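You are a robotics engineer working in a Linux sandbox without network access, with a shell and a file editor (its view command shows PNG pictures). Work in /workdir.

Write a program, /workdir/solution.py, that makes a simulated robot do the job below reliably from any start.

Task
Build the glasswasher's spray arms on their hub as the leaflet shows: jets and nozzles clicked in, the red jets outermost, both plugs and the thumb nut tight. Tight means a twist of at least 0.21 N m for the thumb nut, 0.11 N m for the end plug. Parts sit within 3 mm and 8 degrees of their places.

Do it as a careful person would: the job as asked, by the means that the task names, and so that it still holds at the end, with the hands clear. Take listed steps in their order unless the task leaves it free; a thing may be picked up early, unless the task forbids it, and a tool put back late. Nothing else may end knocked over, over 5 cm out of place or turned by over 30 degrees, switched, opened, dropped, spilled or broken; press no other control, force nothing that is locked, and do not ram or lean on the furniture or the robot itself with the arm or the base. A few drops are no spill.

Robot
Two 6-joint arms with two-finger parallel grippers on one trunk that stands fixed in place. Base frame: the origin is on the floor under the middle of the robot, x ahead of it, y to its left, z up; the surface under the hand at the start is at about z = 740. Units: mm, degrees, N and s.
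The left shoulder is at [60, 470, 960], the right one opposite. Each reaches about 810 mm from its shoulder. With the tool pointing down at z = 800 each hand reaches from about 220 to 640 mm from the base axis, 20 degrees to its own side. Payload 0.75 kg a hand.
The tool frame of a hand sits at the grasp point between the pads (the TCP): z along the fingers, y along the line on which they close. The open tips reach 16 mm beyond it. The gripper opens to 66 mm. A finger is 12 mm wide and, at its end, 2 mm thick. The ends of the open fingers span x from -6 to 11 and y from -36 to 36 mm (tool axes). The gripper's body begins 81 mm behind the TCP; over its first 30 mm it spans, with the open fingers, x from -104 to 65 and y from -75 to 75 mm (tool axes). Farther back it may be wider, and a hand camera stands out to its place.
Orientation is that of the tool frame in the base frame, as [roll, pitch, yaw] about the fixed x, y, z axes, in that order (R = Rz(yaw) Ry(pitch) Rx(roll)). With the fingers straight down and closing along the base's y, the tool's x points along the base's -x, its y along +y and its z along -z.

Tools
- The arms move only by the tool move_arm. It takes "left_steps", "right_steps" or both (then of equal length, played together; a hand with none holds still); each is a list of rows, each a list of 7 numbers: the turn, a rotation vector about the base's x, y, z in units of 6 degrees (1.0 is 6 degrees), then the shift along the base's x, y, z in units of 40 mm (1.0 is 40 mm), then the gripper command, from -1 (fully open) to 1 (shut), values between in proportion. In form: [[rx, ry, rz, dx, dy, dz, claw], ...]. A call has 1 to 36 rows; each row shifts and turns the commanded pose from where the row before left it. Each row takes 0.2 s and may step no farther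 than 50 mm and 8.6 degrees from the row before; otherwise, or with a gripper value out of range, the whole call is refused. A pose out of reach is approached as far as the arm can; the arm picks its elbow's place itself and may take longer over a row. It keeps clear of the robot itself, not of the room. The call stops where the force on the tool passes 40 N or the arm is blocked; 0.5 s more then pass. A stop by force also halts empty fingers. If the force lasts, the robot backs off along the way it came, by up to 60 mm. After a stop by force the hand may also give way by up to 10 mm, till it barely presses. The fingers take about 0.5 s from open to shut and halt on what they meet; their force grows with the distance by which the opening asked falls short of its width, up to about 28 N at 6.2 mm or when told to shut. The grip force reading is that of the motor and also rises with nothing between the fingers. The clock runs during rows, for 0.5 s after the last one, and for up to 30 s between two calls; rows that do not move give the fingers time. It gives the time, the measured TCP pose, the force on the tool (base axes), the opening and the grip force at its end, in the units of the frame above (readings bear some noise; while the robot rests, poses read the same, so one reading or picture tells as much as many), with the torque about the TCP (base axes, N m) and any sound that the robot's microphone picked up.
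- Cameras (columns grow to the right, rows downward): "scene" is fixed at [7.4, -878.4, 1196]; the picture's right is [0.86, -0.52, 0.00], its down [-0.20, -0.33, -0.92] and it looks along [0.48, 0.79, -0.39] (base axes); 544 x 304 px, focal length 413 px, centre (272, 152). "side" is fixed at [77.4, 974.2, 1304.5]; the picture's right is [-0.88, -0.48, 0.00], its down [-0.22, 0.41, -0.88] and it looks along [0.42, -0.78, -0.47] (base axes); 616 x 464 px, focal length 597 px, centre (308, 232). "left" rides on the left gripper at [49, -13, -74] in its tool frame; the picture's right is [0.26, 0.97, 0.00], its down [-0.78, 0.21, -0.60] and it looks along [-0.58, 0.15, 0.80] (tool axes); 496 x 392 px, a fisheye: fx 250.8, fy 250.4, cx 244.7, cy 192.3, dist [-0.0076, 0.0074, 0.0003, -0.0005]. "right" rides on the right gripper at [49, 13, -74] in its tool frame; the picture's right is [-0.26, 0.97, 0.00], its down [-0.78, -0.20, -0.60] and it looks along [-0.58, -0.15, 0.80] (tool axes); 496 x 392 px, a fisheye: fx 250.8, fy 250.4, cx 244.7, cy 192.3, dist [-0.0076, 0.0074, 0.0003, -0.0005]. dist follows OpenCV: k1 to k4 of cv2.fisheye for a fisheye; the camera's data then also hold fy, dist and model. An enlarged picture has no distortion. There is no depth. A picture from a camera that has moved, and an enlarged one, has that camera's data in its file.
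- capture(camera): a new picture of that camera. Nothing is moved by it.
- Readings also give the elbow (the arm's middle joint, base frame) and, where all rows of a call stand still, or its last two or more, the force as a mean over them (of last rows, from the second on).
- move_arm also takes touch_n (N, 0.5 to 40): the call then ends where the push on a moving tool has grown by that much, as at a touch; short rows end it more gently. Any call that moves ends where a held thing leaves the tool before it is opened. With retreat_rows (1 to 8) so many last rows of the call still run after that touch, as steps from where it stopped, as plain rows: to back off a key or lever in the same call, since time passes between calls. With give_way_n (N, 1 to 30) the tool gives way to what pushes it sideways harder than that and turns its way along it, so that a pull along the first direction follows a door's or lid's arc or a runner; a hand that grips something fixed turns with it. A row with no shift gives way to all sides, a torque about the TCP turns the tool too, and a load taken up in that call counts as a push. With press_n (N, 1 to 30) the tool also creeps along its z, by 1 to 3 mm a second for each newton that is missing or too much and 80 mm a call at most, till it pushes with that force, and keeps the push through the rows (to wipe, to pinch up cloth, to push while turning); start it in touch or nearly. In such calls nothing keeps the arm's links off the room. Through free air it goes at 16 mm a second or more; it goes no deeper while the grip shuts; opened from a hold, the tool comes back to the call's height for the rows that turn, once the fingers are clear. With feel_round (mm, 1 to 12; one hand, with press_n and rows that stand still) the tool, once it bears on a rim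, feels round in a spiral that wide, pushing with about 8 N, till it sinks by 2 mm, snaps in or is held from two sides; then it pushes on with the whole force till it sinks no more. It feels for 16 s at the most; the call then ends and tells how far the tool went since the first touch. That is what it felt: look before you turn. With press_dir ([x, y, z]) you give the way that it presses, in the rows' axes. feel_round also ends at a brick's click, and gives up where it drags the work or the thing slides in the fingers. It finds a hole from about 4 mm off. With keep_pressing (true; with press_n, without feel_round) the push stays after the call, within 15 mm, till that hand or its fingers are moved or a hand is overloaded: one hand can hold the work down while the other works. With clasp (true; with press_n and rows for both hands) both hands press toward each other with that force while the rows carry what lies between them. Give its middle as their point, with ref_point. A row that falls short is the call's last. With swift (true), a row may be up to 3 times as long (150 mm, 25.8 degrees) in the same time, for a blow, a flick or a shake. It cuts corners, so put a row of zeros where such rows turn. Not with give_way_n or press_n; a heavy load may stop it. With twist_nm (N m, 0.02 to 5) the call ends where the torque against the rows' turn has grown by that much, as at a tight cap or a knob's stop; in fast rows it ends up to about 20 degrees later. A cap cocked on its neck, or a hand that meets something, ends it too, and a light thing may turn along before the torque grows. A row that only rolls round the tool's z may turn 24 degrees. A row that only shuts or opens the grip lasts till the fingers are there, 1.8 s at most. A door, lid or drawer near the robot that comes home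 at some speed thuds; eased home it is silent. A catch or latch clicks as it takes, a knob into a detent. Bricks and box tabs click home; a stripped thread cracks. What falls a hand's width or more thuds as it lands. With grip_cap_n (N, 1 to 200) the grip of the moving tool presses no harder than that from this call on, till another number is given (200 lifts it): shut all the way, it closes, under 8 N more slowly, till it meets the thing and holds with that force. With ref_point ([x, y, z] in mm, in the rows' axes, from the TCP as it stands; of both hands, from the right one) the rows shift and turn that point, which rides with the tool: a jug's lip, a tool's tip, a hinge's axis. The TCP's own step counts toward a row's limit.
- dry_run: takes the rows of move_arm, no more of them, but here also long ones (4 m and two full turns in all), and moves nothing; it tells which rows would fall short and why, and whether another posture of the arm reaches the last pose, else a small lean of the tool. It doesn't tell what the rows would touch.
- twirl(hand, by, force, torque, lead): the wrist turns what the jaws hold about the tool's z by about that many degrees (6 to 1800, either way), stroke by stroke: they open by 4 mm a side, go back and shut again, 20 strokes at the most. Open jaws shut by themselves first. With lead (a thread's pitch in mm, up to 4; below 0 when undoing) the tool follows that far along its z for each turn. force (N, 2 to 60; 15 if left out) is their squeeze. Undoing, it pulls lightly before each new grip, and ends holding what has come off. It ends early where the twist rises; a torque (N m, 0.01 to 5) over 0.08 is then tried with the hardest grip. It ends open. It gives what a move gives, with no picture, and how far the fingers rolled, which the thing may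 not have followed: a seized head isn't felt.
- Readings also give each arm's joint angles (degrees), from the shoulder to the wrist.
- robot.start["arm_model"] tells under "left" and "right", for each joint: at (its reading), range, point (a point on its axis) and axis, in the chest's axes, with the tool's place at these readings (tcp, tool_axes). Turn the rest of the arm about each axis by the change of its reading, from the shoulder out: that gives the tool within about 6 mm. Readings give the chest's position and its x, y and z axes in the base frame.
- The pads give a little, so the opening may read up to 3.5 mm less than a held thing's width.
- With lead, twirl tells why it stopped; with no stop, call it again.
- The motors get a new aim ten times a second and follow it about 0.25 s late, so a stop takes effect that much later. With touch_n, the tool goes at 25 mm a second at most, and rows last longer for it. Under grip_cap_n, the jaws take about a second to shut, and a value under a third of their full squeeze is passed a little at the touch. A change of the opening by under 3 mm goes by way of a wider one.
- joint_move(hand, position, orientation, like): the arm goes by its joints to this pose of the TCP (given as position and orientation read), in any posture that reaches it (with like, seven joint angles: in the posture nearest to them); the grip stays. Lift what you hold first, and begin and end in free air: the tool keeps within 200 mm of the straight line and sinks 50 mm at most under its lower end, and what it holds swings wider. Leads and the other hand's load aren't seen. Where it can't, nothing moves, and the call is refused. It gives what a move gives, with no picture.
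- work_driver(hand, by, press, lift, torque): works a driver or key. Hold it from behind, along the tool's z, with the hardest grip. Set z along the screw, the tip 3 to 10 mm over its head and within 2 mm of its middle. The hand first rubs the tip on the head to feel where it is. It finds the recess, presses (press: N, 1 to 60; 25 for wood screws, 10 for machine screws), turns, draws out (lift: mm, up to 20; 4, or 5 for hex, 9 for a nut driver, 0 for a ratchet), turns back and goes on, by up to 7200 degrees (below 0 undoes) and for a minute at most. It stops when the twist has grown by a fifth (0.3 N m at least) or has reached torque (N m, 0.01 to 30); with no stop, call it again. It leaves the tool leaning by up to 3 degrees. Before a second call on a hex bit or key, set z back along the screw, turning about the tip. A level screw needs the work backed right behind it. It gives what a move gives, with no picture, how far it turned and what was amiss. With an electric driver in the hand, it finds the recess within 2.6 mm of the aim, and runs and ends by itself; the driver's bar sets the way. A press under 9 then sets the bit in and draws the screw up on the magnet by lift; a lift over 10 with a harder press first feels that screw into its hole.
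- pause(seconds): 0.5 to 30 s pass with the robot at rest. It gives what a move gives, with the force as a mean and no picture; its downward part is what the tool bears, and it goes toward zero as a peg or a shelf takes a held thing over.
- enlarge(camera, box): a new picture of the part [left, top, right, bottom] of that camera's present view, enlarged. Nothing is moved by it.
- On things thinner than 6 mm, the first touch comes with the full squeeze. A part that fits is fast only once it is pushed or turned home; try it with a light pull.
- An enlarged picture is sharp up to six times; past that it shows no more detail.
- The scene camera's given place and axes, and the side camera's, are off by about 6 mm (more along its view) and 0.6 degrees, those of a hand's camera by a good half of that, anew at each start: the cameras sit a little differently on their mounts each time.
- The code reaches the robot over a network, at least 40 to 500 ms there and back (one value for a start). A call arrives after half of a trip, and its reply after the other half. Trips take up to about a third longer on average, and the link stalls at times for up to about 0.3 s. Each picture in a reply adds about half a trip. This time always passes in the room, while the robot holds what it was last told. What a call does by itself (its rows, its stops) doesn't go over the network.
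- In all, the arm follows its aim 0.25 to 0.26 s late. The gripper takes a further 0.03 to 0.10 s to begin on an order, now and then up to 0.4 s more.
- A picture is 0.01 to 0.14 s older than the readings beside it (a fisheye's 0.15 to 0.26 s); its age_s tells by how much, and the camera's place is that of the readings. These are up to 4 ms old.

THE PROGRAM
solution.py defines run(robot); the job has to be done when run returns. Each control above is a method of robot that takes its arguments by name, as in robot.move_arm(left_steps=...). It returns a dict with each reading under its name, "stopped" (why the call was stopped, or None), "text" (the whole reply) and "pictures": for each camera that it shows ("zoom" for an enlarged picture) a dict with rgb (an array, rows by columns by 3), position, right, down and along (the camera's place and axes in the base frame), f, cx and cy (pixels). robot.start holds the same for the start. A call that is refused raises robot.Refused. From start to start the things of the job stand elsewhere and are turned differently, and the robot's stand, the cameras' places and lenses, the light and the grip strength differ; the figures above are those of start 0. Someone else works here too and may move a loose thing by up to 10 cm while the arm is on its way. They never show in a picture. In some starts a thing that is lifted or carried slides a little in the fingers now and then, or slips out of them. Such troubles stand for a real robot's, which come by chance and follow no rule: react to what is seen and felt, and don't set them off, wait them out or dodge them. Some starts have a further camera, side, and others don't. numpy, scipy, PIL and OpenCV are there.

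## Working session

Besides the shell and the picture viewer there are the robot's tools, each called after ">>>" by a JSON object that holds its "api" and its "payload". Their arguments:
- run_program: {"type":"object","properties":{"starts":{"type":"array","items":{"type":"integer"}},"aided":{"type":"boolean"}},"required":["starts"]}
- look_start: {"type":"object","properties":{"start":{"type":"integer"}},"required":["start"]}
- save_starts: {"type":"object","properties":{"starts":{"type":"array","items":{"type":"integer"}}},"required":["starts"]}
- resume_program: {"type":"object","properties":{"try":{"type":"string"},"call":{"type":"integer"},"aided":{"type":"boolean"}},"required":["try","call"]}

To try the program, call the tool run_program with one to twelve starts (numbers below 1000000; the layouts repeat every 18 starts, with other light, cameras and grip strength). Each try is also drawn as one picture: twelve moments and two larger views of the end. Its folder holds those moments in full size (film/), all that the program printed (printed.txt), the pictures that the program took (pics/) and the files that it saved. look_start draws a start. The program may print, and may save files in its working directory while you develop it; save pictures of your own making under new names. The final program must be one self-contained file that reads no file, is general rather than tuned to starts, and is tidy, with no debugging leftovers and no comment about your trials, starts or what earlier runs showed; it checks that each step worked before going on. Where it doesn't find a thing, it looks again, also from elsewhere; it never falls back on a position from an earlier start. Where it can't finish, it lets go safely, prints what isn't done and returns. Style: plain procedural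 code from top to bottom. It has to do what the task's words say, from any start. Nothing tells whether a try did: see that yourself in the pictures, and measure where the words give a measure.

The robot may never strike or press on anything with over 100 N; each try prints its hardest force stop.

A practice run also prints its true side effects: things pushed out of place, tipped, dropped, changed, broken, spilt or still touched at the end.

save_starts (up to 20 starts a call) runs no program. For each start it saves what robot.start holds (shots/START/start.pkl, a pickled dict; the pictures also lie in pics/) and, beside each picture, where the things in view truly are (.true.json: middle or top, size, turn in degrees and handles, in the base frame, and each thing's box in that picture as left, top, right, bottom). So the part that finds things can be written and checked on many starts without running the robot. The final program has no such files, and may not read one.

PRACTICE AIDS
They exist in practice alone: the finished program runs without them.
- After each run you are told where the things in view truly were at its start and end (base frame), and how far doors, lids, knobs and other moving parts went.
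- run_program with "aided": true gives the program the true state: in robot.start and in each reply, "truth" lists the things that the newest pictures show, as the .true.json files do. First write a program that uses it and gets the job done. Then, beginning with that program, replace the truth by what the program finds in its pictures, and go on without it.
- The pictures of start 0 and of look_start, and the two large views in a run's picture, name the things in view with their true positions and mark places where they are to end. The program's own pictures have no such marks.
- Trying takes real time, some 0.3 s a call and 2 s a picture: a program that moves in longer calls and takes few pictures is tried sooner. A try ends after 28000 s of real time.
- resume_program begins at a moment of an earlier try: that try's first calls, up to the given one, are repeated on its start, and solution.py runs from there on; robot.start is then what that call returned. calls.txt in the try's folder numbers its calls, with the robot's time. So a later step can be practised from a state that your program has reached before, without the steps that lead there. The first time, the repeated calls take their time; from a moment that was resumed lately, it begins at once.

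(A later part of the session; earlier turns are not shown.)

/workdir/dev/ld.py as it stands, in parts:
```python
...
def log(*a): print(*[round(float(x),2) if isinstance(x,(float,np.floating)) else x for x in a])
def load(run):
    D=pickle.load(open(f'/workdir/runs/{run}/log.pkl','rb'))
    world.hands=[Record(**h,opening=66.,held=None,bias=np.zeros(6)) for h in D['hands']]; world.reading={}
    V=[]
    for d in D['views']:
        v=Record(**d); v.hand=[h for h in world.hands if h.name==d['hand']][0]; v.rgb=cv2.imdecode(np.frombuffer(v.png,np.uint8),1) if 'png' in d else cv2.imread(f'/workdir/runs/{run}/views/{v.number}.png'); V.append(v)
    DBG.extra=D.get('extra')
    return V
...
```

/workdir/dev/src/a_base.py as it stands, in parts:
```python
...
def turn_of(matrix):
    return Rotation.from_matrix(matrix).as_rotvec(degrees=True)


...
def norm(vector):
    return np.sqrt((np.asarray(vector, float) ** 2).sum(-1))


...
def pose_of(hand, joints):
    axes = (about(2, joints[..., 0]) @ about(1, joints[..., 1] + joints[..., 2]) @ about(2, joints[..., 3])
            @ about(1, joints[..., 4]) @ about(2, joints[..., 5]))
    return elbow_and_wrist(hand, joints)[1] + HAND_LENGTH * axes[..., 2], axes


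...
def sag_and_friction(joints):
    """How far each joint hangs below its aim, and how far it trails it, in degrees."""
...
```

```bash
cd /workdir; cat dev/src/k_do.py
```

```text
# ---------------------------------------------------------------- taking and leaving parts

def approach(leg):
    """Hovers over the leg's thing and measures it; False if the plan has to be made anew."""
    hand, thing = leg.hand, leg.part

    def target():
        return handle_of(thing) if leg.slides else thing

    def cost():
        return grip_costs(hand, target(), leg.grip[None], obstacles(thing))[0]

    planned, expected = posed(thing, thing.place, thing.axes), cost()
    place, axes = grip_pose(target(), leg.grip)
    hand.opening = min(66, thing.shape.spread * 2 + 30)
    if not travel(hand, place - (HOVER + 25 * (thing is world.hub)) * axes[:, 2], axes):
        back_off(hand)
        survey()
        return False
    if not inspect(hand, thing) and not (back_off(hand, 30) and inspect(hand, thing)):
        world.missed.append(planned)
        survey()
        return False
    shift = norm(planned.place - thing.place)
    return (shift < 2.5 or shift < 12 and cost() < expected + 1.5) and angle_between(planned.axes[:, 2], thing.axes[:, 2]) < 10


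def reach_in(hand, thing, grip, gap=GAP):
    """Brings the open fingers round a thing, first to just before it; False if they don't get there."""
    place, axes = grip_pose(thing, grip)
    hand.span = grip_width(thing, grip)
    hand.opening = min(66, hand.span + 2 * gap) if hand.span else 0
    before = np.clip(thing.shape.band[1] - (place + axes @ FINGERTIP - thing.place) @ thing.axes[:, 2], 8, 16) + 6
    return settle(hand, place - before * axes[:, 2], axes, 1.8, 3) and settle(hand, place, axes, 1.4, 2)


def grasp(hand, thing, grip, gap=GAP):
    """Shuts the fingers on a thing; if they don't hold it alone and squarely, they let go and back off."""
    if reach_in(hand, thing, grip, gap):
        set_jaws(hand, 0)
        log("  grip", reading(hand, "opening"), reading(hand, "gripper_force"))  #DBG
        if is_gripped(hand):
            return True
        set_jaws(hand, hand.span + 2 * gap)
    back_off(hand)
    return False


def take_hold(hand, part, grip):
    """Notes the part as held; the fingers have centred and squared it."""
    place, axes = grip_pose(part, grip)
    miss = axes.T @ (true_pose(hand)[0] - place) * [1, 0, 1]
    place, axes = grip_pose(part, np.r_[grip[:3], 90 * round(grip[3] / 90)])
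    note_hold(hand, part, place + axes @ miss, axes)
    hand.held = part


def is_lost(hand):
    """Whether the part has left the fingers; if so, it is looked for."""
    if reading(hand, "opening") > hand.span / 2:
        return False
    log("LOST", hand.held.kind, true_pose(hand)[0])  #DBG
    hand.held = None
    call("pause", seconds=2)
    back_off(hand, 25)
    survey()
    return True


def let_go(hand):
    part = hand.held
    relax(hand)
    move_to(part, held_pose(hand))
    set_jaws(hand, hand.span + 2 * GAP)
    hand.held = None
    back_off(hand)


def best_release(hand, goal, rise):
    """The cost and the axes of the best way to turn the held part at its goal; a thread needs room to be started."""
    turns = goal.axes @ about(2, np.arange(0, 360, 6 if goal.shape.round else 180))
    costs = pose_costs(hand, *tool_for(hand, goal.place, turns), hand.span + 6, obstacles(hand.held), rise)
    if goal.kind in TWIST and is_aloft(goal):
        costs = costs + np.mean([np.minimum(np.roll(costs, steps), 12) for steps in range(12)], 0)
    return costs.min(), turns[costs.argmin()]


def bring_over(hand, goal, height):
    """Carries the held part to so far above its goal and looks how it sits; returns its axes there, or None."""
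    for _ in range(2):
        cost, axes = best_release(hand, goal, 15)
        if cost > 40:
            return None
        place, tool = tool_for(hand, goal.place + height * goal.axes[:, 2] * (goal.axes[2, 2] > 0.5)
                               + height * UP * (goal.axes[2, 2] <= 0.5), axes)
        if not travel(hand, place, tool) or not is_gripped(hand):
            return None
        see_held(hand)
        if norm(turn_of(held_pose(hand).axes @ axes.T)) < 8:
            break
    return axes


def put_down(hand, goal):
    """Sets the held part on the table; False if it is still in the hand."""
    part, axes = hand.held, bring_over(hand, goal, 22)
    if axes is not None and settle(hand, *tool_for(hand, goal.place + 5 * UP, axes), 2, 2):
        glide(hand, *tool_for(hand, goal.place - 2 * UP, axes), 4)
        if not is_lost(hand):
            let_go(hand)
            if not inspect(hand, part):
                survey()
        return True
    return is_lost(hand)


def set_aside(hand):
    """Puts the held part down wherever its grip allows."""
    part = hand.held
    move_to(part, held_pose(hand))
    poses = waiting_poses(part, keep_out(world.hub.place), [hand])
    if part.shape.round:
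        poses += lying_poses(poses[:2])
    costs = [toll + 5 * (pose.axes[2, 2] < 0.5) + best_release(hand, pose, 15)[0] for toll, pose in poses]
    if not any(put_down(hand, poses[index][1]) for index in np.argsort(costs)[:3]):
        raise RuntimeError(f"no place was found for the {part.kind}")


def slide(leg):
    """Draws the hub by its boss, or a flat part under the fingertips, over the table."""
    hand, thing, shift = leg.hand, leg.part, (leg.goal.place - leg.part.place) * [1, 1, 0]
    if thing is world.hub:
        force, ready = 12 * unit(shift), grasp(hand, handle_of(thing), leg.grip, 7)
    else:
        force, ready = 1.5 * unit(shift) - 4 * UP, reach_in(hand, handle_of(thing), leg.grip) or not back_off(hand)
        ready = ready and glide(hand, true_pose(hand)[0] - 3 * UP, true_pose(hand)[1], 4, force=force * UP)
    if not ready:
        return
    (start, axes), origin, count = true_pose(hand), thing.place, int(norm(shift) / 30) + 1
    for index in range(1, count + 5):
        target = start + shift * min(1, index / count)
        if not glide(hand, target, axes, 9, force=force):
            break
        thing.place = origin + (true_pose(hand)[0] - start) * [1, 1, 0]
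        miss = (true_pose(hand)[0] - target) * [1, 1, 0]
        if index >= count and miss @ unit(shift) > -5:
            break
        if thing is world.hub:
            force = force - 0.4 * miss
            force *= min(1, 22 / norm(force))
    relax(hand)
    if thing is world.hub:
        set_jaws(hand, 54)
    back_off(hand, HOVER + 25)
    set_jaws(hand, 66)
    if not inspect(hand, thing, 6):
        survey()


# ---------------------------------------------------------------- fitting parts

CLICKING = ("red jet", "blue jet", "nozzle")
TWIST = {"end plug": 0.11, "thumb nut": 0.21}  # N m
THREAD = {"end plug": 4.5, "thumb nut": 8.0}  # mm that are screwed down


def heights_of(step):
    """How far above its seat a part is clear of its carrier, and how far above it the two first fit closely."""
    kind, _, (_, _, height), _ = STEPS[step]
    if SHAPES[kind].stem:
        return SHAPES[kind].stem, SHAPES[kind].stem
    return 152 - height, (54 if height < 54 else 130 if height < 130 else 152) - height


def seat_offset(step, part):
    seat = seat_of(step)
    return (part.place - seat.place) @ seat.axes


def is_at_seat(part, step):
    return norm(seat_offset(step, part)) < 16


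def over_seat(hand, step, offset, yaw):
    """The tool's pose that holds the part at this offset from its seat and so turned on it."""
    seat = seat_of(step)
    return tool_for(hand, seat.place + np.asarray(offset) @ seat.axes.T, seat.axes @ about(2, yaw))


def lower(hand, step, yaw, height, push, wiggle=False):
    """Pushes the held part toward a height over its seat, if asked in a small circle; returns the height it gets to."""
    gap = seat_offset(step, held_pose(hand))[2] - height
    offsets = np.linspace([0, 0, height + gap], [0, 0, height], int(abs(gap) / 15) + 2)[1:]
    if wiggle:
        offsets = height * UP + np.r_[[1.6] * 12, 0][:, None] * heading(np.arange(13) * 45)
    waypoints = joints_of(hand, *over_seat(hand, step, offsets, yaw))
    moved = follow([(hand, waypoints)], 1.5 if wiggle else 12 if gap > 20 else 4, force=-push * UP)
    log("    at", height, push, "wiggle" * wiggle, seat_offset(step, held_pose(hand)), world.heard.strip(), np.array(reading(hand, "force")))  #DBG
    return seat_offset(step, held_pose(hand))[2] if moved else np.inf


def has_entered(hand, step):
    """Looks whether the held part stands upright and well inside its hole or on its stud."""
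    see_held(hand)
    see_carrier(hand, step, [held_pose(hand)])
    part = held_pose(hand)
    tilt = angle_between(part.axes[:, 2], seat_of(step).axes[:, 2])
    log("    entered?", seat_offset(step, part), "tilt", tilt)  #DBG
    depth, most_tilt = (1.8, 10) if part.kind in CLICKING else (4, 7)
    return seat_offset(step, part)[2] < heights_of(step)[1] - depth and tilt < most_tilt


def slip_over(hand, step, yaw):
    """Lets the held part down the spindle."""
    entry = heights_of(step)[1]
    if all(lower(hand, step, yaw, max(entry - 9, 0), *way) > entry - 3 for way in ((0,), (2,), (3, True))):
        return False
    return any(lower(hand, step, yaw, *way) < enough
               for *way, enough in ((0, 0, 1), (-1, 2, 2.5), (-1, 3, True, 2.5), (-1, 7, 2.5)))


def click_in(hand, step, yaw):
    """Pushes the held part into its hole till it clicks; the arm tilts under the push, so it is measured anew."""
    for push, wiggle in ((0, False), (3, False), (3, True), (6, False), (8, False), (11, False)):
        if push > 3 and not has_entered(hand, step) or np.isinf(lower(hand, step, yaw, 0, push, wiggle)):
            return False
        if "snap" in world.heard:
            return True
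    return has_entered(hand, step)


def start_thread(hand, step, yaw):
    """Sets the held part on its thread and gives it a first part of a turn, so that it stands by itself."""
    if np.isinf(lower(hand, step, yaw, 3, 0) + lower(hand, step, yaw, 3, 1.5)):
        return False
    if not any(np.isfinite(lower(hand, step, yaw, 3, push, True)) and has_entered(hand, step) for push in (1.5, 4)):
        return False
    places, axes = over_seat(hand, step, seat_offset(step, held_pose(hand)) * UP, yaw - np.arange(0, 91, 10))
    costs = pose_costs(hand, places, axes, hand.span + 6, obstacles(hand.held), 5)
    count = max(1, np.argmax(np.r_[costs > 10, True]))
    log("    thread start", 10 * count - 10)  #DBG
    follow([(hand, joints_of(hand, places[:count], axes[:count]))], 30, force=-1.0 * UP, twist_nm=0.15)
    return True


def is_seated(hand, step, part):
    """Looks whether the part sits upright on its carrier, and notes how far it stands proud."""
    see_carrier(hand, step, [part])
    seat = seat_of(step)
    guess = unspun(posed(part, seat.place + part.proud * seat.axes[:, 2], seat.axes), part.axes) if part.shape.round else part
    result = fit(guess, [look(hand, middle_of(guess), min(35 + 4 * part.shape.spread, 300))],
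                 [1.2, 1.2, 3, 2, 2, 0] if part.shape.small else [2, 2, 2, 1, 1, 2 * (not part.shape.round)], seat.axes,
                 [thing for thing in [world.hub] + list(world.fitted.values()) if thing is not part])
    offset, tilt = seat_offset(step, result), angle_between(result.axes[:, 2], seat.axes[:, 2])
    log("  seated?", step, "v", len(DBG.views) - 1, offset, "tilt", tilt, "sup", result.support)  #DBG
    highest = heights_of(step)[1] - 2 if part.kind in TWIST or part.kind in CLICKING else 3
    if result.support < 0.35 or norm(offset[:2]) > 3 or tilt > 7 or not -5 < offset[2] < highest:
        return False
    move_to(part, result)
    part.proud = max(offset[2], 0)
    return True


def note_fit(hand, step, part):
    """Lists the part as fitted if it sits on its carrier, else as loose; True if it sits there."""
    world.loose = [other for other in world.loose if other is not part]
    world.fitted.pop(step, None)
    if is_seated(hand, step, part):
        part.axes = part.axes @ about(2, 180 * (part.axes[:, 0] @ seat_of(step).axes[:, 0] < 0))
        world.fitted[step] = part
        return True
    world.loose.append(part)
    return False


def fit_on(hand, step):
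    """Puts the held part on its carrier; if it won't go on, it is set aside for a new try."""
    part, (clear, entry) = hand.held, heights_of(step)
    put_in = start_thread if part.kind in TWIST else click_in if part.kind in CLICKING else slip_over
    axes = bring_over(hand, seat_of(step), clear + 14)
    for _ in range(5 if axes is not None else 0):
        if not see_carrier(hand, step, [held_pose(hand)]):
            set_aside(hand)
            return survey()
        yaw = bearing(seat_of(step).axes.T @ axes[:, 0])
        yaw = yaw if part.shape.round else 180 * round(yaw / 180)
        if (settle(hand, *over_seat(hand, step, (entry + 4) * UP, yaw), 0.7, 7) and put_in(hand, step, yaw)
                and is_gripped(hand)):
            let_go(hand)
            part.proud = THREAD.get(part.kind, 0.0)
            return note_fit(hand, step, part)
        log("RETRY", step)  #DBG
        if not is_gripped(hand) or not glide(hand, *over_seat(hand, step, (clear + 14) * UP, yaw), rest=1):
            break
        see_held(hand)
    if not is_lost(hand):
        set_aside(hand)


def carry_out(leg, step=None):
    """Does one leg: a slide, a move to a waiting place, or, with a step, the fitting of its part."""
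    hand, part = leg.hand, leg.part
    log("LEG", step, part.kind, part.place, hand.name, leg.grip, "slide" if leg.slides else "", "to", leg.goal.place, "cost", leg.cost)  #DBG
    if not approach(leg):
        return
    if leg.slides:
        return slide(leg)
    if step is not None and is_at_seat(part, step) and note_fit(hand, step, part):
        return
    if not grasp(hand, part, leg.grip):
        return
    take_hold(hand, part, leg.grip)
    place, axes = true_pose(hand)
    on_spindle = norm((part.place - world.hub.place)[:2]) < 12
    rise = world.hub.place[2] + 166 - part.place[2] if on_spindle else 15
    glide(hand, place + rise * UP - (0 if on_spindle or is_aloft(part) else 12) * axes[:, 2], axes, 15)
    if is_lost(hand):
        return
    if step is not None:
        fit_on(hand, step)
    elif not put_down(hand, leg.goal):
        set_aside(hand)


def press_home(step):
    """Presses a jet or nozzle that was not heard to click with the shut fingertips; True once it is down."""
    part = world.fitted[step]
    choice = best_grips(handle_of(part), obstacles(part))
    best = np.unravel_index(choice.costs.argmin(), choice.costs.shape)
    hand, grip = world.hands[best[0]], choice.grips[best]
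    place, axes = grip_pose(handle_of(part), grip)
    log("PRESS", step, hand.name, grip, choice.costs[best])  #DBG
    hand.opening = 50
    if not (travel(hand, place - HOVER * axes[:, 2], axes) and note_fit(hand, step, part)):
        return False
    pressed = reach_in(hand, handle_of(part), grip)
    place, axes = grip_pose(handle_of(part), grip)
    for push in (2, 6, 10, 15):
        pressed = pressed and ("snap" in world.heard or glide(hand, place - 4.5 * UP, axes, 4, force=-push * UP))
    relax(hand)
    back_off(hand)
    set_jaws(hand, 50)
    return note_fit(hand, step, part) and ("snap" in world.heard or pressed and part.proud < 1.8)


# ---------------------------------------------------------------- screwing

def plan_strokes(part, things):
    """The hand, and the grips from first to last, of the best clockwise stroke about the part's axis."""
    best, azimuths = (np.inf, None, None), np.arange(360, -150, -10)
    for hand in world.hands:
        for lean in np.arange(0, 46, 5):
            options = grid([lean], [0], azimuths, [0])
            costs = grip_costs(hand, part, options, things, 5) + (lean / 30) ** 2
            for count in (16, 13, 10, 7, 5):
                worst = np.lib.stride_tricks.sliding_window_view(costs, count).max(1) + 24 / (count - 1)
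                best = min(best, (worst.min(), hand, options[worst.argmin():][:count]), key=lambda option: option[0])
    log("  strokes", best[0], best[1] and best[1].name, best[1] and best[2][[0, -1]].ravel())  #DBG
    return best[1:]


def wrist_twist(hand):
    """The clockwise twist that the fingers exert about the upright, from the wrist's last joint."""
    axis = true_pose(hand)[1][:, 2]
    return np.dot(reading(hand, "moment"), read_pose(hand)[1][:, 2]) / axis[2]


def swing(hand, part, grip, azimuth, speed, **options):
    """Turns the tool about the part's axis from its present azimuth to another one."""
    now = azimuth + wrap(bearing(true_pose(hand)[1][:, 1]) - 90 - azimuth)
    arc = grid(grip[:1], grip[1:2], np.linspace(now, azimuth, int(abs(now - azimuth) / 10) + 2)[1:], [0])
    return follow([(hand, joints_of(hand, *grip_pose(part, arc)))], speed, **options)


def proves_tight(hand, part, grip, needed):
    """Turns on in small steps till the wrist's twist is well over what is needed, or stays over it as the pads slip."""
    twists = []
    for step in range(1, 10):
        if not swing(hand, part, grip, grip[2] - 5 * step, 30) or not is_gripped(hand):
            return False
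        twists.append(wrist_twist(hand))
        log("    twist", wrist_twist(hand), np.array(reading(hand, "force")))  #DBG
        if twists[-1] > 1.25 * needed + 0.12:
            return True
    return np.median(twists) > needed + 0.05


def turn_down(hand, part, stroke):
    """Turns a part that stands between the open fingers, stroke by stroke; True once it is tight."""
    first, needed, resisted = stroke[0], TWIST[part.kind], False
    pressed = posed(part, part.place - 1.5 * UP, part.axes)
    for _ in range(int(3000 / (first[2] - stroke[-1, 2]))):
        set_jaws(hand, 0)
        if not is_gripped(hand):
            break
        tight = resisted and proves_tight(hand, pressed, first, needed)
        resisted = not resisted and not (swing(hand, pressed, first, stroke[-1, 2], 45, twist_nm=needed + 0.08)
                                         and wrist_twist(hand) < needed)
        log("  stroke", resisted, tight, wrist_twist(hand), wrap(bearing(true_pose(hand)[1][:, 1]) - 90 - first[2]), reading(hand, "opening"), true_pose(hand)[0] - part.place, np.array(reading(hand, "force")))  #DBG
        if not is_gripped(hand):
            break
        relax(hand)
        set_jaws(hand, part.shape.width + 12)
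        if tight or not swing(hand, part, first, first[2], 45):
            return tight
    return False


def tighten(step):
    """Screws a plug or the nut down; True once it is tight and on its seat."""
    part = world.fitted[step]
    hand, stroke = plan_strokes(posed(part, part.place, np.eye(3)), obstacles(part))
    if hand is None:
        return False
    place, axes = grip_pose(posed(part, part.place, np.eye(3)), stroke[0])
    hand.opening = part.shape.width + 24
    if not travel(hand, place - HOVER * axes[:, 2], axes) or not note_fit(hand, step, part):
        return False
    upright = posed(part, part.place - 0.3 * part.proud * UP, np.eye(3))
    tight = reach_in(hand, upright, stroke[0], 6) and turn_down(hand, upright, stroke)
    set_jaws(hand, part.shape.width + 12)
    back_off(hand)
    part.proud = 0.0 if tight else part.proud / 2
    return note_fit(hand, step, part) and tight and part.proud < 2.5


# ---------------------------------------------------------------- the job

def prepare_site():
    """Clears a place where the hands reach all of the work, and draws the hub there."""
    for slides_left in range(4, -1, -1):
        site = choose_site() if slides_left else world.hub.place
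        for _ in range(30):
            areas = keep_out(site)
            leg = min([NO_WAY] + [plan_way(part, None, areas) for part in in_the_way(areas)], key=lambda option: option.cost)
            if leg.goal is None:
                break
            carry_out(leg)
        if norm(site - world.hub.place) < 8:
            return
        leg = plan_hub_slide(site)
        if leg.goal is not None:
            carry_out(leg)


def bring(step):
    """Does the next leg that brings a part for the step toward its seat."""
    seat = seat_of(step)
    if not loose_for(step):
        world.loose.append(seat_of(step))
    areas = keep_out(world.hub.place) if seat.shape.round else []
    parts = [part for part in loose_for(step) if is_at_seat(part, step)] or loose_for(step)
    leg = min([NO_WAY] + [plan_way(part, seat, areas) for part in parts], key=lambda option: option.cost)
    if leg.goal is None:
        survey()
    else:
        carry_out(leg, step if leg.goal is seat else None)


def make_fast(step):
    """Screws down or presses home a part that sits on its carrier; True once it is fast."""
    if STEPS[step][0] in TWIST:
        return tighten(step)
    return STEPS[step][0] not in CLICKING or "snap" in world.heard or press_home(step)


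def build():
    """Works on the first open step till none is left; a part that is heard to pop out opens its step again."""
    tries = [0] * len(STEPS)
    while len(world.done) < len(STEPS):
        step, world.heard = min(set(range(len(STEPS))) - world.done), ""
        tries[step] += 1
        if tries[step] > 20:
            raise RuntimeError(f"the {STEPS[step][0]} could not be fitted")
        if step not in world.fitted:
            bring(step)
        if step in world.fitted and make_fast(step):
            world.fitted[step].proud = 0.0
            world.done.add(step)
        if "pop" in world.heard:
            world.done -= {other for other in world.done if STEPS[other][0] in CLICKING}
        if step in world.done: checkpoint(step)  #DBG
```

```bash
cd /workdir; cat dev/l.sh dev/st.py dev/g.py dev/ed.py; awk '$1>=880 && $1<=945' runs/028_start24/log.txt | cut -c1-200 | head -70
```

```text
#!/bin/bash
# l.sh RUN t0 t1 [width]: filtered log
grep -v "glide\|capture\|outline\|spots\|route tight" /workdir/runs/$1/log.txt | awk -v a=$2 -v b=$3 '$1+0>=a && $1+0<=b && $1 ~ /^[0-9]+\.[0-9]$/' | sed 's/  */ /g' | cut -c1-${4:-150}
# st.py RUNPREFIX: per start: time, legs, retries by step, surveys, other events
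import sys,glob,re,collections
for d in sorted(glob.glob('/workdir/runs/'+sys.argv[1]+'_start*'),key=lambda d:int(d.split('start')[-1])):
    L=open(d+'/log.txt').read().split('\n'); ev=[]; t0=0; cur=collections.Counter(); out=[]
    for l in L:
        w=l.split()
        if len(w)<2 or not re.match(r'\d+\.\d$',w[0]): continue
        t=float(w[0])
        if w[1] in('LEG','RETRY','SURVEY','PRESS','LOST','strokes','ANCHOR','STUCK'): cur[w[1][0] if w[1]!='LOST' and w[1]!='STUCK' else w[1]]+=1
        if "'pop'" in l: cur['pop']+=1
        if 'thud' in l: cur['thud']+=1
        if 'force on the tool passed' in l or 'blocked' in l: cur['F!']+=1
        if w[1]=='CHECKPOINT' or w[1]=='cpu':
            odd=' '.join(f'{k}{v}' for k,v in cur.items() if not(k in 'Ls' and v==1))
            if odd or w[1]=='cpu': out.append(f"{w[2] if w[1]!='cpu' else 'END'}@{t0:.0f}({odd})")
            cur=collections.Counter(); t0=t
    print(d.split('start')[-1],f'{t:.0f}s','OK' if any('ALL DONE' in l for l in L) else 'FAIL',' '.join(out))
# g.py RUN:i,j RUN:k ... [c=cols] [s=scale] [g=gamma] [d=0/1]: views of several runs
exec(open('/workdir/dev/ld.py').read())
O=dict(c=4,s=.6,g=1,d=1); W=[]
for a in sys.argv[1:]:
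    if '=' in a: O[a[0]]=float(a[2:])
for a in sys.argv[1:]:
    if '=' in a: continue
    r,I=a.split(':'); D=pickle.load(open(f'/workdir/runs/{r}/log.pkl','rb'))['views']
    for i in eval('['+I+']'):
        d=D[i]; im=cv2.imread(f'/workdir/runs/{r}/views/{i}.png'); im=np.uint8(255*(im/255.)**O['g'])
        for k,u in enumerate(d.get('drawn',[])[-1:] if O['d'] else []):
            for p in u: cv2.circle(im,tuple(np.round(p*16).astype(int)),14,(255,0,255),-1,cv2.LINE_AA,4)
        W.append(Record(im=im,rgb=im,number=f'{r[-2:]}:{i}'))
show(W,int(O['c']),scale=O['s'])
def sub(f,a,b,n=1):
    s=open('/workdir/dev/src/'+f).read(); assert s.count(a)>=1,(f,a)
    if n: assert s.count(a)==n,(f,a,s.count(a))
    open('/workdir/dev/src/'+f,'w').write(s.replace(a,b))
def put(f,name,text):
    "replace the top-level def"
    import re
    s=open('/workdir/dev/src/'+f).read(); a=s.index('def '+name+'('); m=re.compile(r'\n\n\n(?=\S)|\n*\Z').search(s,a)
    open('/workdir/dev/src/'+f,'w').write(s[:a]+text.strip('\n')+s[m.start():])
 881.4       glide [-0.3 -1.2 -0.4] F [-3.7  1.9 -0.4] 
 882.2       glide [-0.2  0.  -0.7] F [ 4.3 -2.5 -0.4] 
 883.4     at 0 0  [-0.  -0.5  0.6]  [-0.9  0.1  2.2]
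 884.1     at 0 3  [ 0.9 -1.5 -1.9]  [-0.5  1.2  1.8]
 887.1        move_arm  {'heard': 'snap'}
 887.1     at 0 3 wiggle [ 0.4 -2.9 -2.8] snap [ 7.3 -5.6  1.6]
 891.0       glide [-1.6  0.3 -1.3] F [ 4.8 -4.7 -2. ] 
 891.0   carrier v 157 [429.5 190.3 804.8] d [-0.9  0.2 -0.2] [-0.1 -0.1  2. ] sup 0.72 465
 891.0   seated? 5 v 159 [-0.1 -0.   0.3] tilt 0.29 sup 0.91
 891.0 CHECKPOINT 5 call 581
 891.0 LEG None red jet [ 336. -286.  740.] right [7.5 0.  0.  0. ]  to [360. -10. 740.] cost 4.05
 899.8   inspect red jet v 160 [ 335.2 -285.6  739.8] d [-0.8  0.4 -0.2] tilt 0.4 sup 0.89 0.87
 901.6       glide [-0.5 -1.8 14. ] F [-0.6  0.5  1.4] 
 902.5       glide [ 2.2  1.7 10.6] F [-2.9 -0.9 -0.3] 
 903.5       glide [1.1 0.3 9.5] F [0.4 0.6 1.2] 
 904.7       glide [1.7 0.4 9.9] F [-2.5 -0.3  1.1] 
 905.6       glide [2.6 0.8 9.7] F [-2.5 -1.5  1.1] 
 907.2       glide [ 1.  -2.4  9.3] F [ 1.1 -0.5 -2.4] 
 907.2 LEG None red jet [ 335.2 -285.6  739.8] right [0. 0. 0. 0.]  to [360. -10. 740.] cost 4.03
 909.5   inspect red jet v 161 [ 335.5 -285.4  740. ] d [0.3 0.2 0.2] tilt 0.4 sup 0.83 0.87
 911.2       glide [-1.4 -3.3 13.4] F [-0.9  1.1  1.8] 
 912.3       glide [ 3.3  1.1 10.4] F [-2.8 -1.4  1.1] 
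 913.3       glide [-1.4 -0.7  6.8] F [ 1.5 -0.6  0.9] 
 914.4       glide [ 3.7  1.7 11.6] F [-2.  -1.1  0.6] 
 915.4       glide [ 4.7  2.4 11.3] F [0.  0.4 2. ] 
 917.0       glide [ 3.1 -0.4  9.5] F [ 0.1 -0.1 -3.2] 
 917.0 LEG None red jet [ 335.5 -285.4  740. ] right [0. 0. 0. 0.]  to [360. -10. 740.] cost 4.03
 918.9   inspect red jet v 162 [ 335.4 -285.8  739.5] d [-0.1 -0.4 -0.5] tilt 0.33 sup 0.82 0.87
 920.6       glide [ 0.3 -1.9 13.6] F [1.1 0.9 0.6] 
 921.5       glide [1.8 0.6 8.8] F [-2.7 -1.6  2.4] 
 922.5       glide [3.  1.2 9. ] F [-2.5 -1.9  0.1] 
 924.1       glide [1.8 0.9 9.5] F [ 0.6  0.9 -1.7] 
 924.1 LEG None red jet [ 335.4 -285.8  739.5] right [0. 0. 0. 0.]  to [360. -10. 740.] cost 4.03
 926.1   inspect red jet v 163 [ 335.6 -285.7  740. ] d [0.2 0.1 0.5] tilt 0.41 sup 0.84 0.86
 927.8       glide [ 2.9 -1.5 14.6] F [-1.3 -0.5  1.5] 
 929.0       glide [ 2.3 -0.3 10. ] F [-0.3 -0.6  1.5] 
 930.1       glide [2.9 1.3 9.8] F [-1.  -1.3  0.7] 
 931.7       glide [2.1 2.5 9.8] F [ 0.   0.5 -2.4] 
 931.7 LEG None red jet [ 335.6 -285.7  740. ] right [0. 0. 0. 0.]  to [360. -10. 740.] cost 4.03
 933.8   inspect red jet v 164 [ 335.7 -285.8  739.7] d [ 0.1 -0.1 -0.4] tilt 0.43 sup 0.83 0.86
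 935.5       glide [-0.1 -3.5 14.4] F [0.3 0.7 0.7] 
 936.7       glide [ 4.5 -0.1  9.7] F [-3.1 -0.9  1.4] 
 937.6       glide [ 0.8 -1.   7.6] F [1.2 0.7 0.4] 
 938.8       glide [2.1 0.6 8.6] F [-0.7 -0.6  0.9] 
 939.8       glide [3.2 1.  8.6] F [-1.5 -0.8  0.9] 
 941.3       glide [ 2.9  0.8 10. ] F [-0.3  0.2 -2.3] 
 941.3 LEG None red jet [ 335.7 -285.8  739.7] right [0. 0. 0. 0.]  to [360. -10. 740.] cost 4.03
 943.1   inspect red jet v 165 [ 335.3 -285.8  739.8] d [-0.4  0.   0.1] tilt 0.29 sup 0.84 0.86
 944.8       glide [ 0.  -1.5 15.2] F [0.5 0.3 2.5] 
```

```bash
cd /workdir; awk '$1>=1150' runs/028_start26/log.txt | cut -c1-260 | head -70; tail -30 runs/028_start26/log.txt | cut -c1-250
```

```text
1150.3   grip 12.7 22.1
1151.8       glide [ 0.4 -0.   0.6] F [ 1.5 -0.6 -2.8] 
1157.5   held v 189 [ 0.8  1.  -1.9] [ 0.1  1.  -0. ] sup 0.74
1157.5   carrier v 190 [356.3 172.8 857.1] d [ 0.  -0.8  0.1] [ 1.   0.  -0.1] sup 0.67 220
1159.7       glide [-0.1  0.7 -0.3] F [-0.7 -0.1  1.1] 
1160.5       glide [-0.4  0.5 -1.4] F [ 2.9 -3.  -0.5] 
1161.5       glide [-0.9 -0.2 -0.6] F [ 2.9 -2.8  0. ] 
1162.3       glide [-0.3 -1.5  0.3] F [ 2.4 -2.5 -0.8] 
1163.2       glide [-1.2  1.   0.5] F [ 0.2 -0.9  0.2] 
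1164.1       glide [ 0.8 -0.2  1. ] F [-2.8  2.4 -0.3] 
1165.6     at 0 0  [-1.1  0.   3.5]  [-2.1  0.1  4.6]
1166.5     at 0 3  [-1.1 -0.1  1.5]  [-2.9  3.8  7.4]
1169.6     at 0 3 wiggle [-1.  -0.1  1. ]  [ 3.2 -2.7  3.8]
1169.6   held v 192 [ 0.8 -0.2  0.5] [-0.1  4.1  0. ] sup 0.85
1169.6   carrier v 193 [356.8 172.6 856.2] d [ 0.6 -0.3 -0.8] [0.  0.9 1.2] sup 0.54 164
1169.6     entered? [0.4 0.7 2.1] tilt 3.24
1172.3        move_arm  {'heard': 'snap'}
1172.3     at 0 6  [ 0.5  0.6 -1.2] snap [ 2.3 -3.8  7. ]
1176.6       glide [ 1.1 -0.7  0.1] F [ 0.1 -0.5 -2. ] 
1176.6   carrier v 195 [356.2 172.7 857.7] d [-0.6  0.1  1.4] [ 0.4 -0.7  0.8] sup 0.69 210
1176.6   seated? 13 v 197 [-0.4 -0.3 -0.3] tilt 2.53 sup 0.86
1176.6 CHECKPOINT 13 call 684
1176.6 LEG 14 nozzle [398. -62. 740.] right [30.   3.5 84.   0. ]  to [296.5 177.5 866.1] cost 1.78
1186.4   inspect nozzle v 198 [397.5 -59.  740.4] d [-0.5  3.   0.4] tilt 0.74 sup 0.77 0.71
1189.5       glide [2.1 0.8 2.6] F [-2.7 -1.3  2.2] 
1190.4       glide [0.4 0.6 0.7] F [1.4 0.4 0.3] 
1191.6       glide [0.6 0.5 1.1] F [-2.6 -3.   2. ] 
1193.1   grip 12.4 23.5
1194.6       glide [ 0.9 -1.  -0. ] F [ 3.4  2.4 -2.3] 
1198.3   held v 199 [-0.5 -0.1 -0.6] [ 0.1  0.2 -0. ] sup 0.63
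1198.3   carrier v 200 [354.5 174.6 854.9] d [-1.7  1.9 -2.7] [-1.3 -0.6  0.1] sup 0.7 714
1200.8       glide [ 0.7 -0.7 -0.3] F [-3.8 -9.3 -1.2] 
1201.7       glide [ 0.7 -1.6 -0.9] F [ 3.   8.9 -0.3] 
1202.6       glide [ 0.5 -2.1 -1.6] F [-0.9 -2.2 -2.3] 
1203.5       glide [-0.1 -0.  -0.4] F [ 3.5  5.7 -1.3] 
1204.8     at 0 0  [-0.1 -1.8  7.5]  [2.7 7.7 0. ]
1205.9     at 0 3  [-0.1 -1.5  2.3]  [2.  4.9 4.9]
1209.2     at 0 3 wiggle [ 0.2 -1.4  0.2]  [-2.9 -8.7  5.7]
1209.2   held v 202 [-0.4  0.   0.2] [ 0.  -3.3 -0. ] sup 0.84
1209.2   carrier v 203 [355.4 175.5 853. ] d [ 0.9  0.9 -1.9] [-0.7 -2.6 -0.8] sup 0.56 329
1209.2     entered? [ 2.3 -1.2 -3.1] tilt 3.76
1212.5        move_arm  {'heard': 'snap'}
1212.5     at 0 6  [ 2.8  3.5 -7.6] snap [0.2 4.  6.4]
1216.8       glide [  8.5  18.7 -36.5] F [ 0.4  0.7 -0.7] 
1216.8   carrier v 205 [352.7 169.7 853.6] d [-3.7 -3.  -4.3] [ 0.  -0.4  0.1] sup 0.65 625
1216.8   seated? 14 v 207 [ 2.3 -0.2 -6.1] tilt 1.7 sup 0.46
1216.8 LEG 14 nozzle [295.5 184.3 885.3] left [ 15.    3.5 324.    0. ]  to [296.8 179.9 866.1] cost 0.45
1216.8 route tight [ 3.3  3.1  6.4 22.9 40.  40.  40.  40.  40.  40.  40.  40.  40.  40.  40.  40.  40.  40.  40.  40.  40.  40.  40.  40.  40.  40.  40.  40.  40.  40.  40.  40.  40.  40.  40.  40.  40.  40.  40.
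1221.9        move_arm stopped in row 11 (right hand): the force on the tool passed its limit at 40 N (the readings are from after the stop) (hand on the other arm); the commanded pose is now the measured one {'stopped in row 11 (right hand)': 'the force on th
1221.9 ANCHOR REFUSED  in call
    reply = getattr(world.robot, name)(**arguments)
           ~~~~~~~~~~~~^^
Refused: it found no way there; nothing moved
1223.8       glide [ 2.8 -2.6  6.3] F [-0.3 -0.1 -2.6] 
1223.8 SURVEY
1227.1 route tight [ 4.7  4.3  3.8 17.1 34.7 39.1 40.  40.  40.  40.  40.  40.  40.  40.  40.  40.  40.  40.  40.  40.  40.  40.  40.  40.  40.  40.  40.  40.  40.  40.  40.  40.  40.  40.  40.  40.  40.  40.  40.
1227.1 Traceback (most recent call last):
  File "solution.py", line 2148, in guarded
    try: fn(robot)
         ~~^^^^^^^
  File "solution.py", line 2207, in main
    build()
    ~~~~~^^
  File "solution.py", line 2122, in build
    bring(step)
    ~~~~~^^^^^^
    ~~~~~~~~~^^^^^^^^^^^^^^^^^^^^^^^^^^^^^^^^^^^^^^^^^
  File "solution.py", line 1950, in carry_out
    if not approach(leg):
           ~~~~~~~~^^^^^
  File "solution.py", line 1664, in approach
    survey()
    ~~~~~~^^
  File "solution.py", line 1481, in survey
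    park(hand)
    ~~~~^^^^^^
  File "solution.py", line 1151, in park
    lead(hand, park_joints(hand))
    ~~~~^^^^^^^^^^^^^^^^^^^^^^^^^
  File "solution.py", line 1146, in lead
    return follow([(hand, route(hand, joints))], rest=1)
  File "solution.py", line 258, in follow
    return play([(hand, path[np.minimum(np.arange(count), len(path) - 1)]) for (hand, _), path in zip(moves, paths)],
                **options)
  File "solution.py", line 199, in play
    reply = call("move_arm", **rows, **options)
  File "solution.py", line 133, in call
    reply = getattr(world.robot, name)(**arguments)
           ~~~~~~~~~~~~^^
Refused: row 8 steps farther than a row can; nothing moved

1227.1 cpu 70.01 MB 257 wall 1425.13
```

```bash
cd /workdir; ls runs/028_start26; grep -n "121[0-9]\.\|122[0-9]\." runs/028_start26/calls.txt | cut -c1-420 | head -30; cat > /tmp/a.py <<'E'
exec(open('/workdir/dev/ld.py').read())
D=pickle.load(open('/workdir/runs/028_start26/log.pkl','rb'))
for e in D['extra']:
    if 1195<e['t']<1230: print(e['t'],e['hand'],e['cmd'],e['q'],e['F'])
E
python3 /tmp/a.py
```

```text
calls.txt
cp_0.pkl
cp_1.pkl
cp_10.pkl
cp_11.pkl
cp_12.pkl
cp_13.pkl
cp_2.pkl
cp_3.pkl
cp_4.pkl
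cp_5.pkl
cp_6.pkl
cp_7.pkl
cp_8.pkl
cp_9.pkl
cp_site.pkl
cp_survey.pkl
film
film.png
log.pkl
log.txt
pics
printed.txt
solution.py
views
706:706 1210.1 s enlarge
707:707 1212.5 s move_arm
708:708 1213.6 s move_arm
709:709 1215.9 s move_arm
710:710 1216.8 s move_arm
711:711 1217.0 s enlarge
712:712 1217.2 s enlarge
713:713 1217.7 s enlarge
714:714 1219.0 s move_arm
715:715 1221.9 s move_arm
716:716 1223.8 s move_arm
717:717 1227.1 s move_arm
1198.3 right [69.6 66.8 19.1 -1.6 64.9  1.9] [69.1 67.8 19.1 -0.8 66.   0.8] [-3.6, -8.7, -0.6]
1200.8 right [70.2 69.  17.1 -2.8 65.4  2.5] [69.7 70.  17.5 -2.  66.1  1.4] [-3.8, -9.3, -1.2]
1201.7 right [70.3 67.2 18.5 -3.1 65.1  2.9] [69.8 69.7 18.1 -2.4 65.9  2. ] [3.0, 8.9, -0.3]
1202.6 right [70.4 67.1 18.5 -3.2 64.9  3. ] [69.8 69.7 18.1 -2.4 66.   2. ] [-0.9, -2.2, -2.3]
1203.5 right [70.5 67.1 18.6 -3.3 64.6  3. ] [70.  69.7 18.2 -2.6 65.4  2.1] [3.5, 5.7, -1.3]
1204.8 right [70.5 67.  21.  -3.3 62.2  3.2] [70.  69.5 19.6 -2.6 63.6  2.1] [2.7, 7.7, 0.0]
1205.9 right [70.4 68.3 21.5 -3.3 62.5  3.2] [70.  69.1 21.3 -2.7 62.2  2.1] [2.0, 4.9, 4.9]
1209.2 right [70.2 69.5 20.5 -3.2 62.8  2.8] [70.  70.2 19.4 -2.7 63.6  2.2] [-2.9, -8.7, 5.7]
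1212.5 right [70.  79.8  0.6 -3.6 77.7  4.9] [70.2 77.   5.7 -3.4 73.9  4.4] [0.2, 4.0, 6.4]
1213.6 right [70.3 75.4  5.3 -3.6 73.7  4.7] [70.2 75.7  4.  -3.2 73.6  4.7] [-0.7, 1.6, 8.2]
1215.9 right [70.3 75.4  5.3 -3.6 73.7  4.7] [70.2 76.5  4.  -3.3 74.2  4.7] [0.3, -0.2, -0.6]
1216.8 right [70.9 60.9 23.  -4.2 67.8  6.1] [70.2 76.9  3.2 -3.3 74.6  4.7] [0.4, 0.7, -0.7]
1219.0 right [-18.    7.4  98.1  -1.5  87.1  -8.9] [70.2 76.9  3.2 -3.3 74.2  4.8] [0.3, 0.3, -0.6]
1223.8 left [-33.8   3.1  97.6   2.4  72.1   6.3] [-33.5   4.   97.8   2.2  71.8   6.7] [-0.3, -0.1, -2.6]
1227.1 left [16.3  7.6 99.   1.3 83.8 10.2] [15.4  6.8 98.7  0.9 83.6  9.9] [0.7, -0.4, 0.8]
```

```bash
cd /workdir; cat > /tmp/a.py <<'E'
exec(open('/workdir/dev/ld.py').read())
import glob
for r in range(18,27):
    D=pickle.load(open(f'/workdir/runs/028_start{r}/log.pkl','rb'))
    H={h['name']:Record(**h) for h in D['hands']}
    out=[]
    prev={}
    for e in D['extra']:
        h=H[e['hand']]; c=e['cmd']+sag_and_friction(e['cmd'])[0]
        d=pose_of(h,e['q'])[0]-pose_of(h,c)[0]; a=norm(turn_of(pose_of(h,e['q'])[1]@pose_of(h,c)[1].T))
        e['d']=d; e['a']=a
    for n in H:
        E=[e for e in D['extra'] if e['hand']==n]
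        d=np.array([e['d'] for e in E]); t=np.array([e['t'] for e in E])
        from scipy.ndimage import median_filter
        m=median_filter(d,(21,1))
        bad=norm(m)>4.5
        runs=np.flatnonzero(np.diff(np.r_[0,bad,0])).reshape(-1,2)
        print(r,n,len(E),'rms',np.sqrt((d**2).mean(0)),[(round(t[a]),round(t[b-1]),m[(a+b)//2].round()) for a,b in runs if b-a>8])
E
python3 /tmp/a.py | sed 's/array//g'
```

```text
18 left 80 rms [10.8  5.6  6.4] [(94, 244, ([1., 1., 5.]))]
18 right 93 rms [ 4.7 15.1 17.1] [(323, 398, ([  8., -25., -17.]))]
19 left 380 rms [6.5 3.9 6. ] [(111, 127, ([1., 0., 5.])), (130, 264, ([0., 2., 7.])), (266, 283, ([-2.,  1.,  6.])), (295, 524, ([1., 2., 6.])), (535, 576, ([1., 1., 9.]))]
19 right 360 rms [2.8 2.3 4.8] []
20 left 289 rms [2.9 2.8 6. ] [(1596, 1776, ([ 1., -3.,  6.])), (2728, 2885, ([3., 1., 4.]))]
20 right 798 rms [3.9 2.9 5.6] [(109, 172, ([ 1., -0.,  5.])), (396, 417, ([1., 1., 5.])), (533, 614, ([0., 1., 7.])), (1150, 1179, ([1., 2., 5.])), (1182, 1260, ([2., 1., 7.])), (1563, 1721, ([ 1., -1.,  6.])), (2751, 2986, ([ 2., -4.,  6.]))]
21 left 347 rms [2.2 2.  5.7] [(685, 933, ([3., 0., 6.])), (938, 949, ([2., 1., 5.])), (1210, 1228, ([3., 2., 4.]))]
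21 right 324 rms [2.4 2.6 7.6] [(423, 456, ([-0., -0., -5.])), (733, 741, ([ 1., -1.,  5.])), (750, 801, ([-0., -0.,  5.])), (850, 1096, ([ 2., -3.,  5.])), (1106, 1191, ([ 2., -2.,  5.]))]
22 left 378 rms [4.8 2.8 5.5] [(143, 358, ([2., 1., 6.])), (364, 409, ([ 0., -0.,  7.])), (426, 655, ([ 1., -2.,  7.]))]
22 right 301 rms [2.2 2.1 4.6] []
23 left 521 rms [3.3 4.9 6.4] [(27, 126, ([1., 0., 6.])), (347, 396, ([-1., -2.,  5.])), (811, 867, ([2., 1., 5.])), (1268, 1816, ([1., 3., 5.])), (1878, 1923, ([-0.,  2.,  5.]))]
23 right 411 rms [ 4.1  3.4 11. ] [(161, 197, ([2., 1., 6.])), (277, 294, ([ 3., -3.,  5.])), (303, 455, ([ 1., -1.,  5.])), (582, 697, ([ 1.,  2., 10.])), (1030, 1062, ([2., 0., 4.])), (1336, 1415, ([ 4., -2.,  4.])), (1427, 1486, ([ 4., -3., -0.])), (1665, 1686, ([4., 0., 4.]))]
24 left 282 rms [4.5 2.5 5.2] [(49, 90, ([2., 2., 5.]))]
24 right 248 rms [ 3.2  2.4 19.6] [(214, 250, ([3., 0., 4.])), (255, 1060, ([ 1., -1., 18.]))]
25 left 493 rms [5.5 3.1 4.9] [(108, 182, ([ 0., -1.,  5.])), (836, 939, ([ 2., -3.,  7.])), (1147, 1179, ([ 4., -1.,  6.]))]
25 right 295 rms [2.1 2.6 5.8] [(195, 216, ([2., 0., 5.])), (285, 329, ([-0., -2.,  5.]))]
26 left 332 rms [6.  3.6 5.5] [(95, 118, ([2., 0., 5.])), (273, 367, ([-1., -4.,  5.])), (1100, 1120, ([ 3., -1.,  6.]))]
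26 right 175 rms [ 3.5 55.1 10.3] [(305, 416, ([2., 1., 7.])), (420, 577, ([2., 1., 6.])), (580, 918, ([2., 1., 6.])), (1038, 1217, ([ 3., -0.,  6.]))]
```

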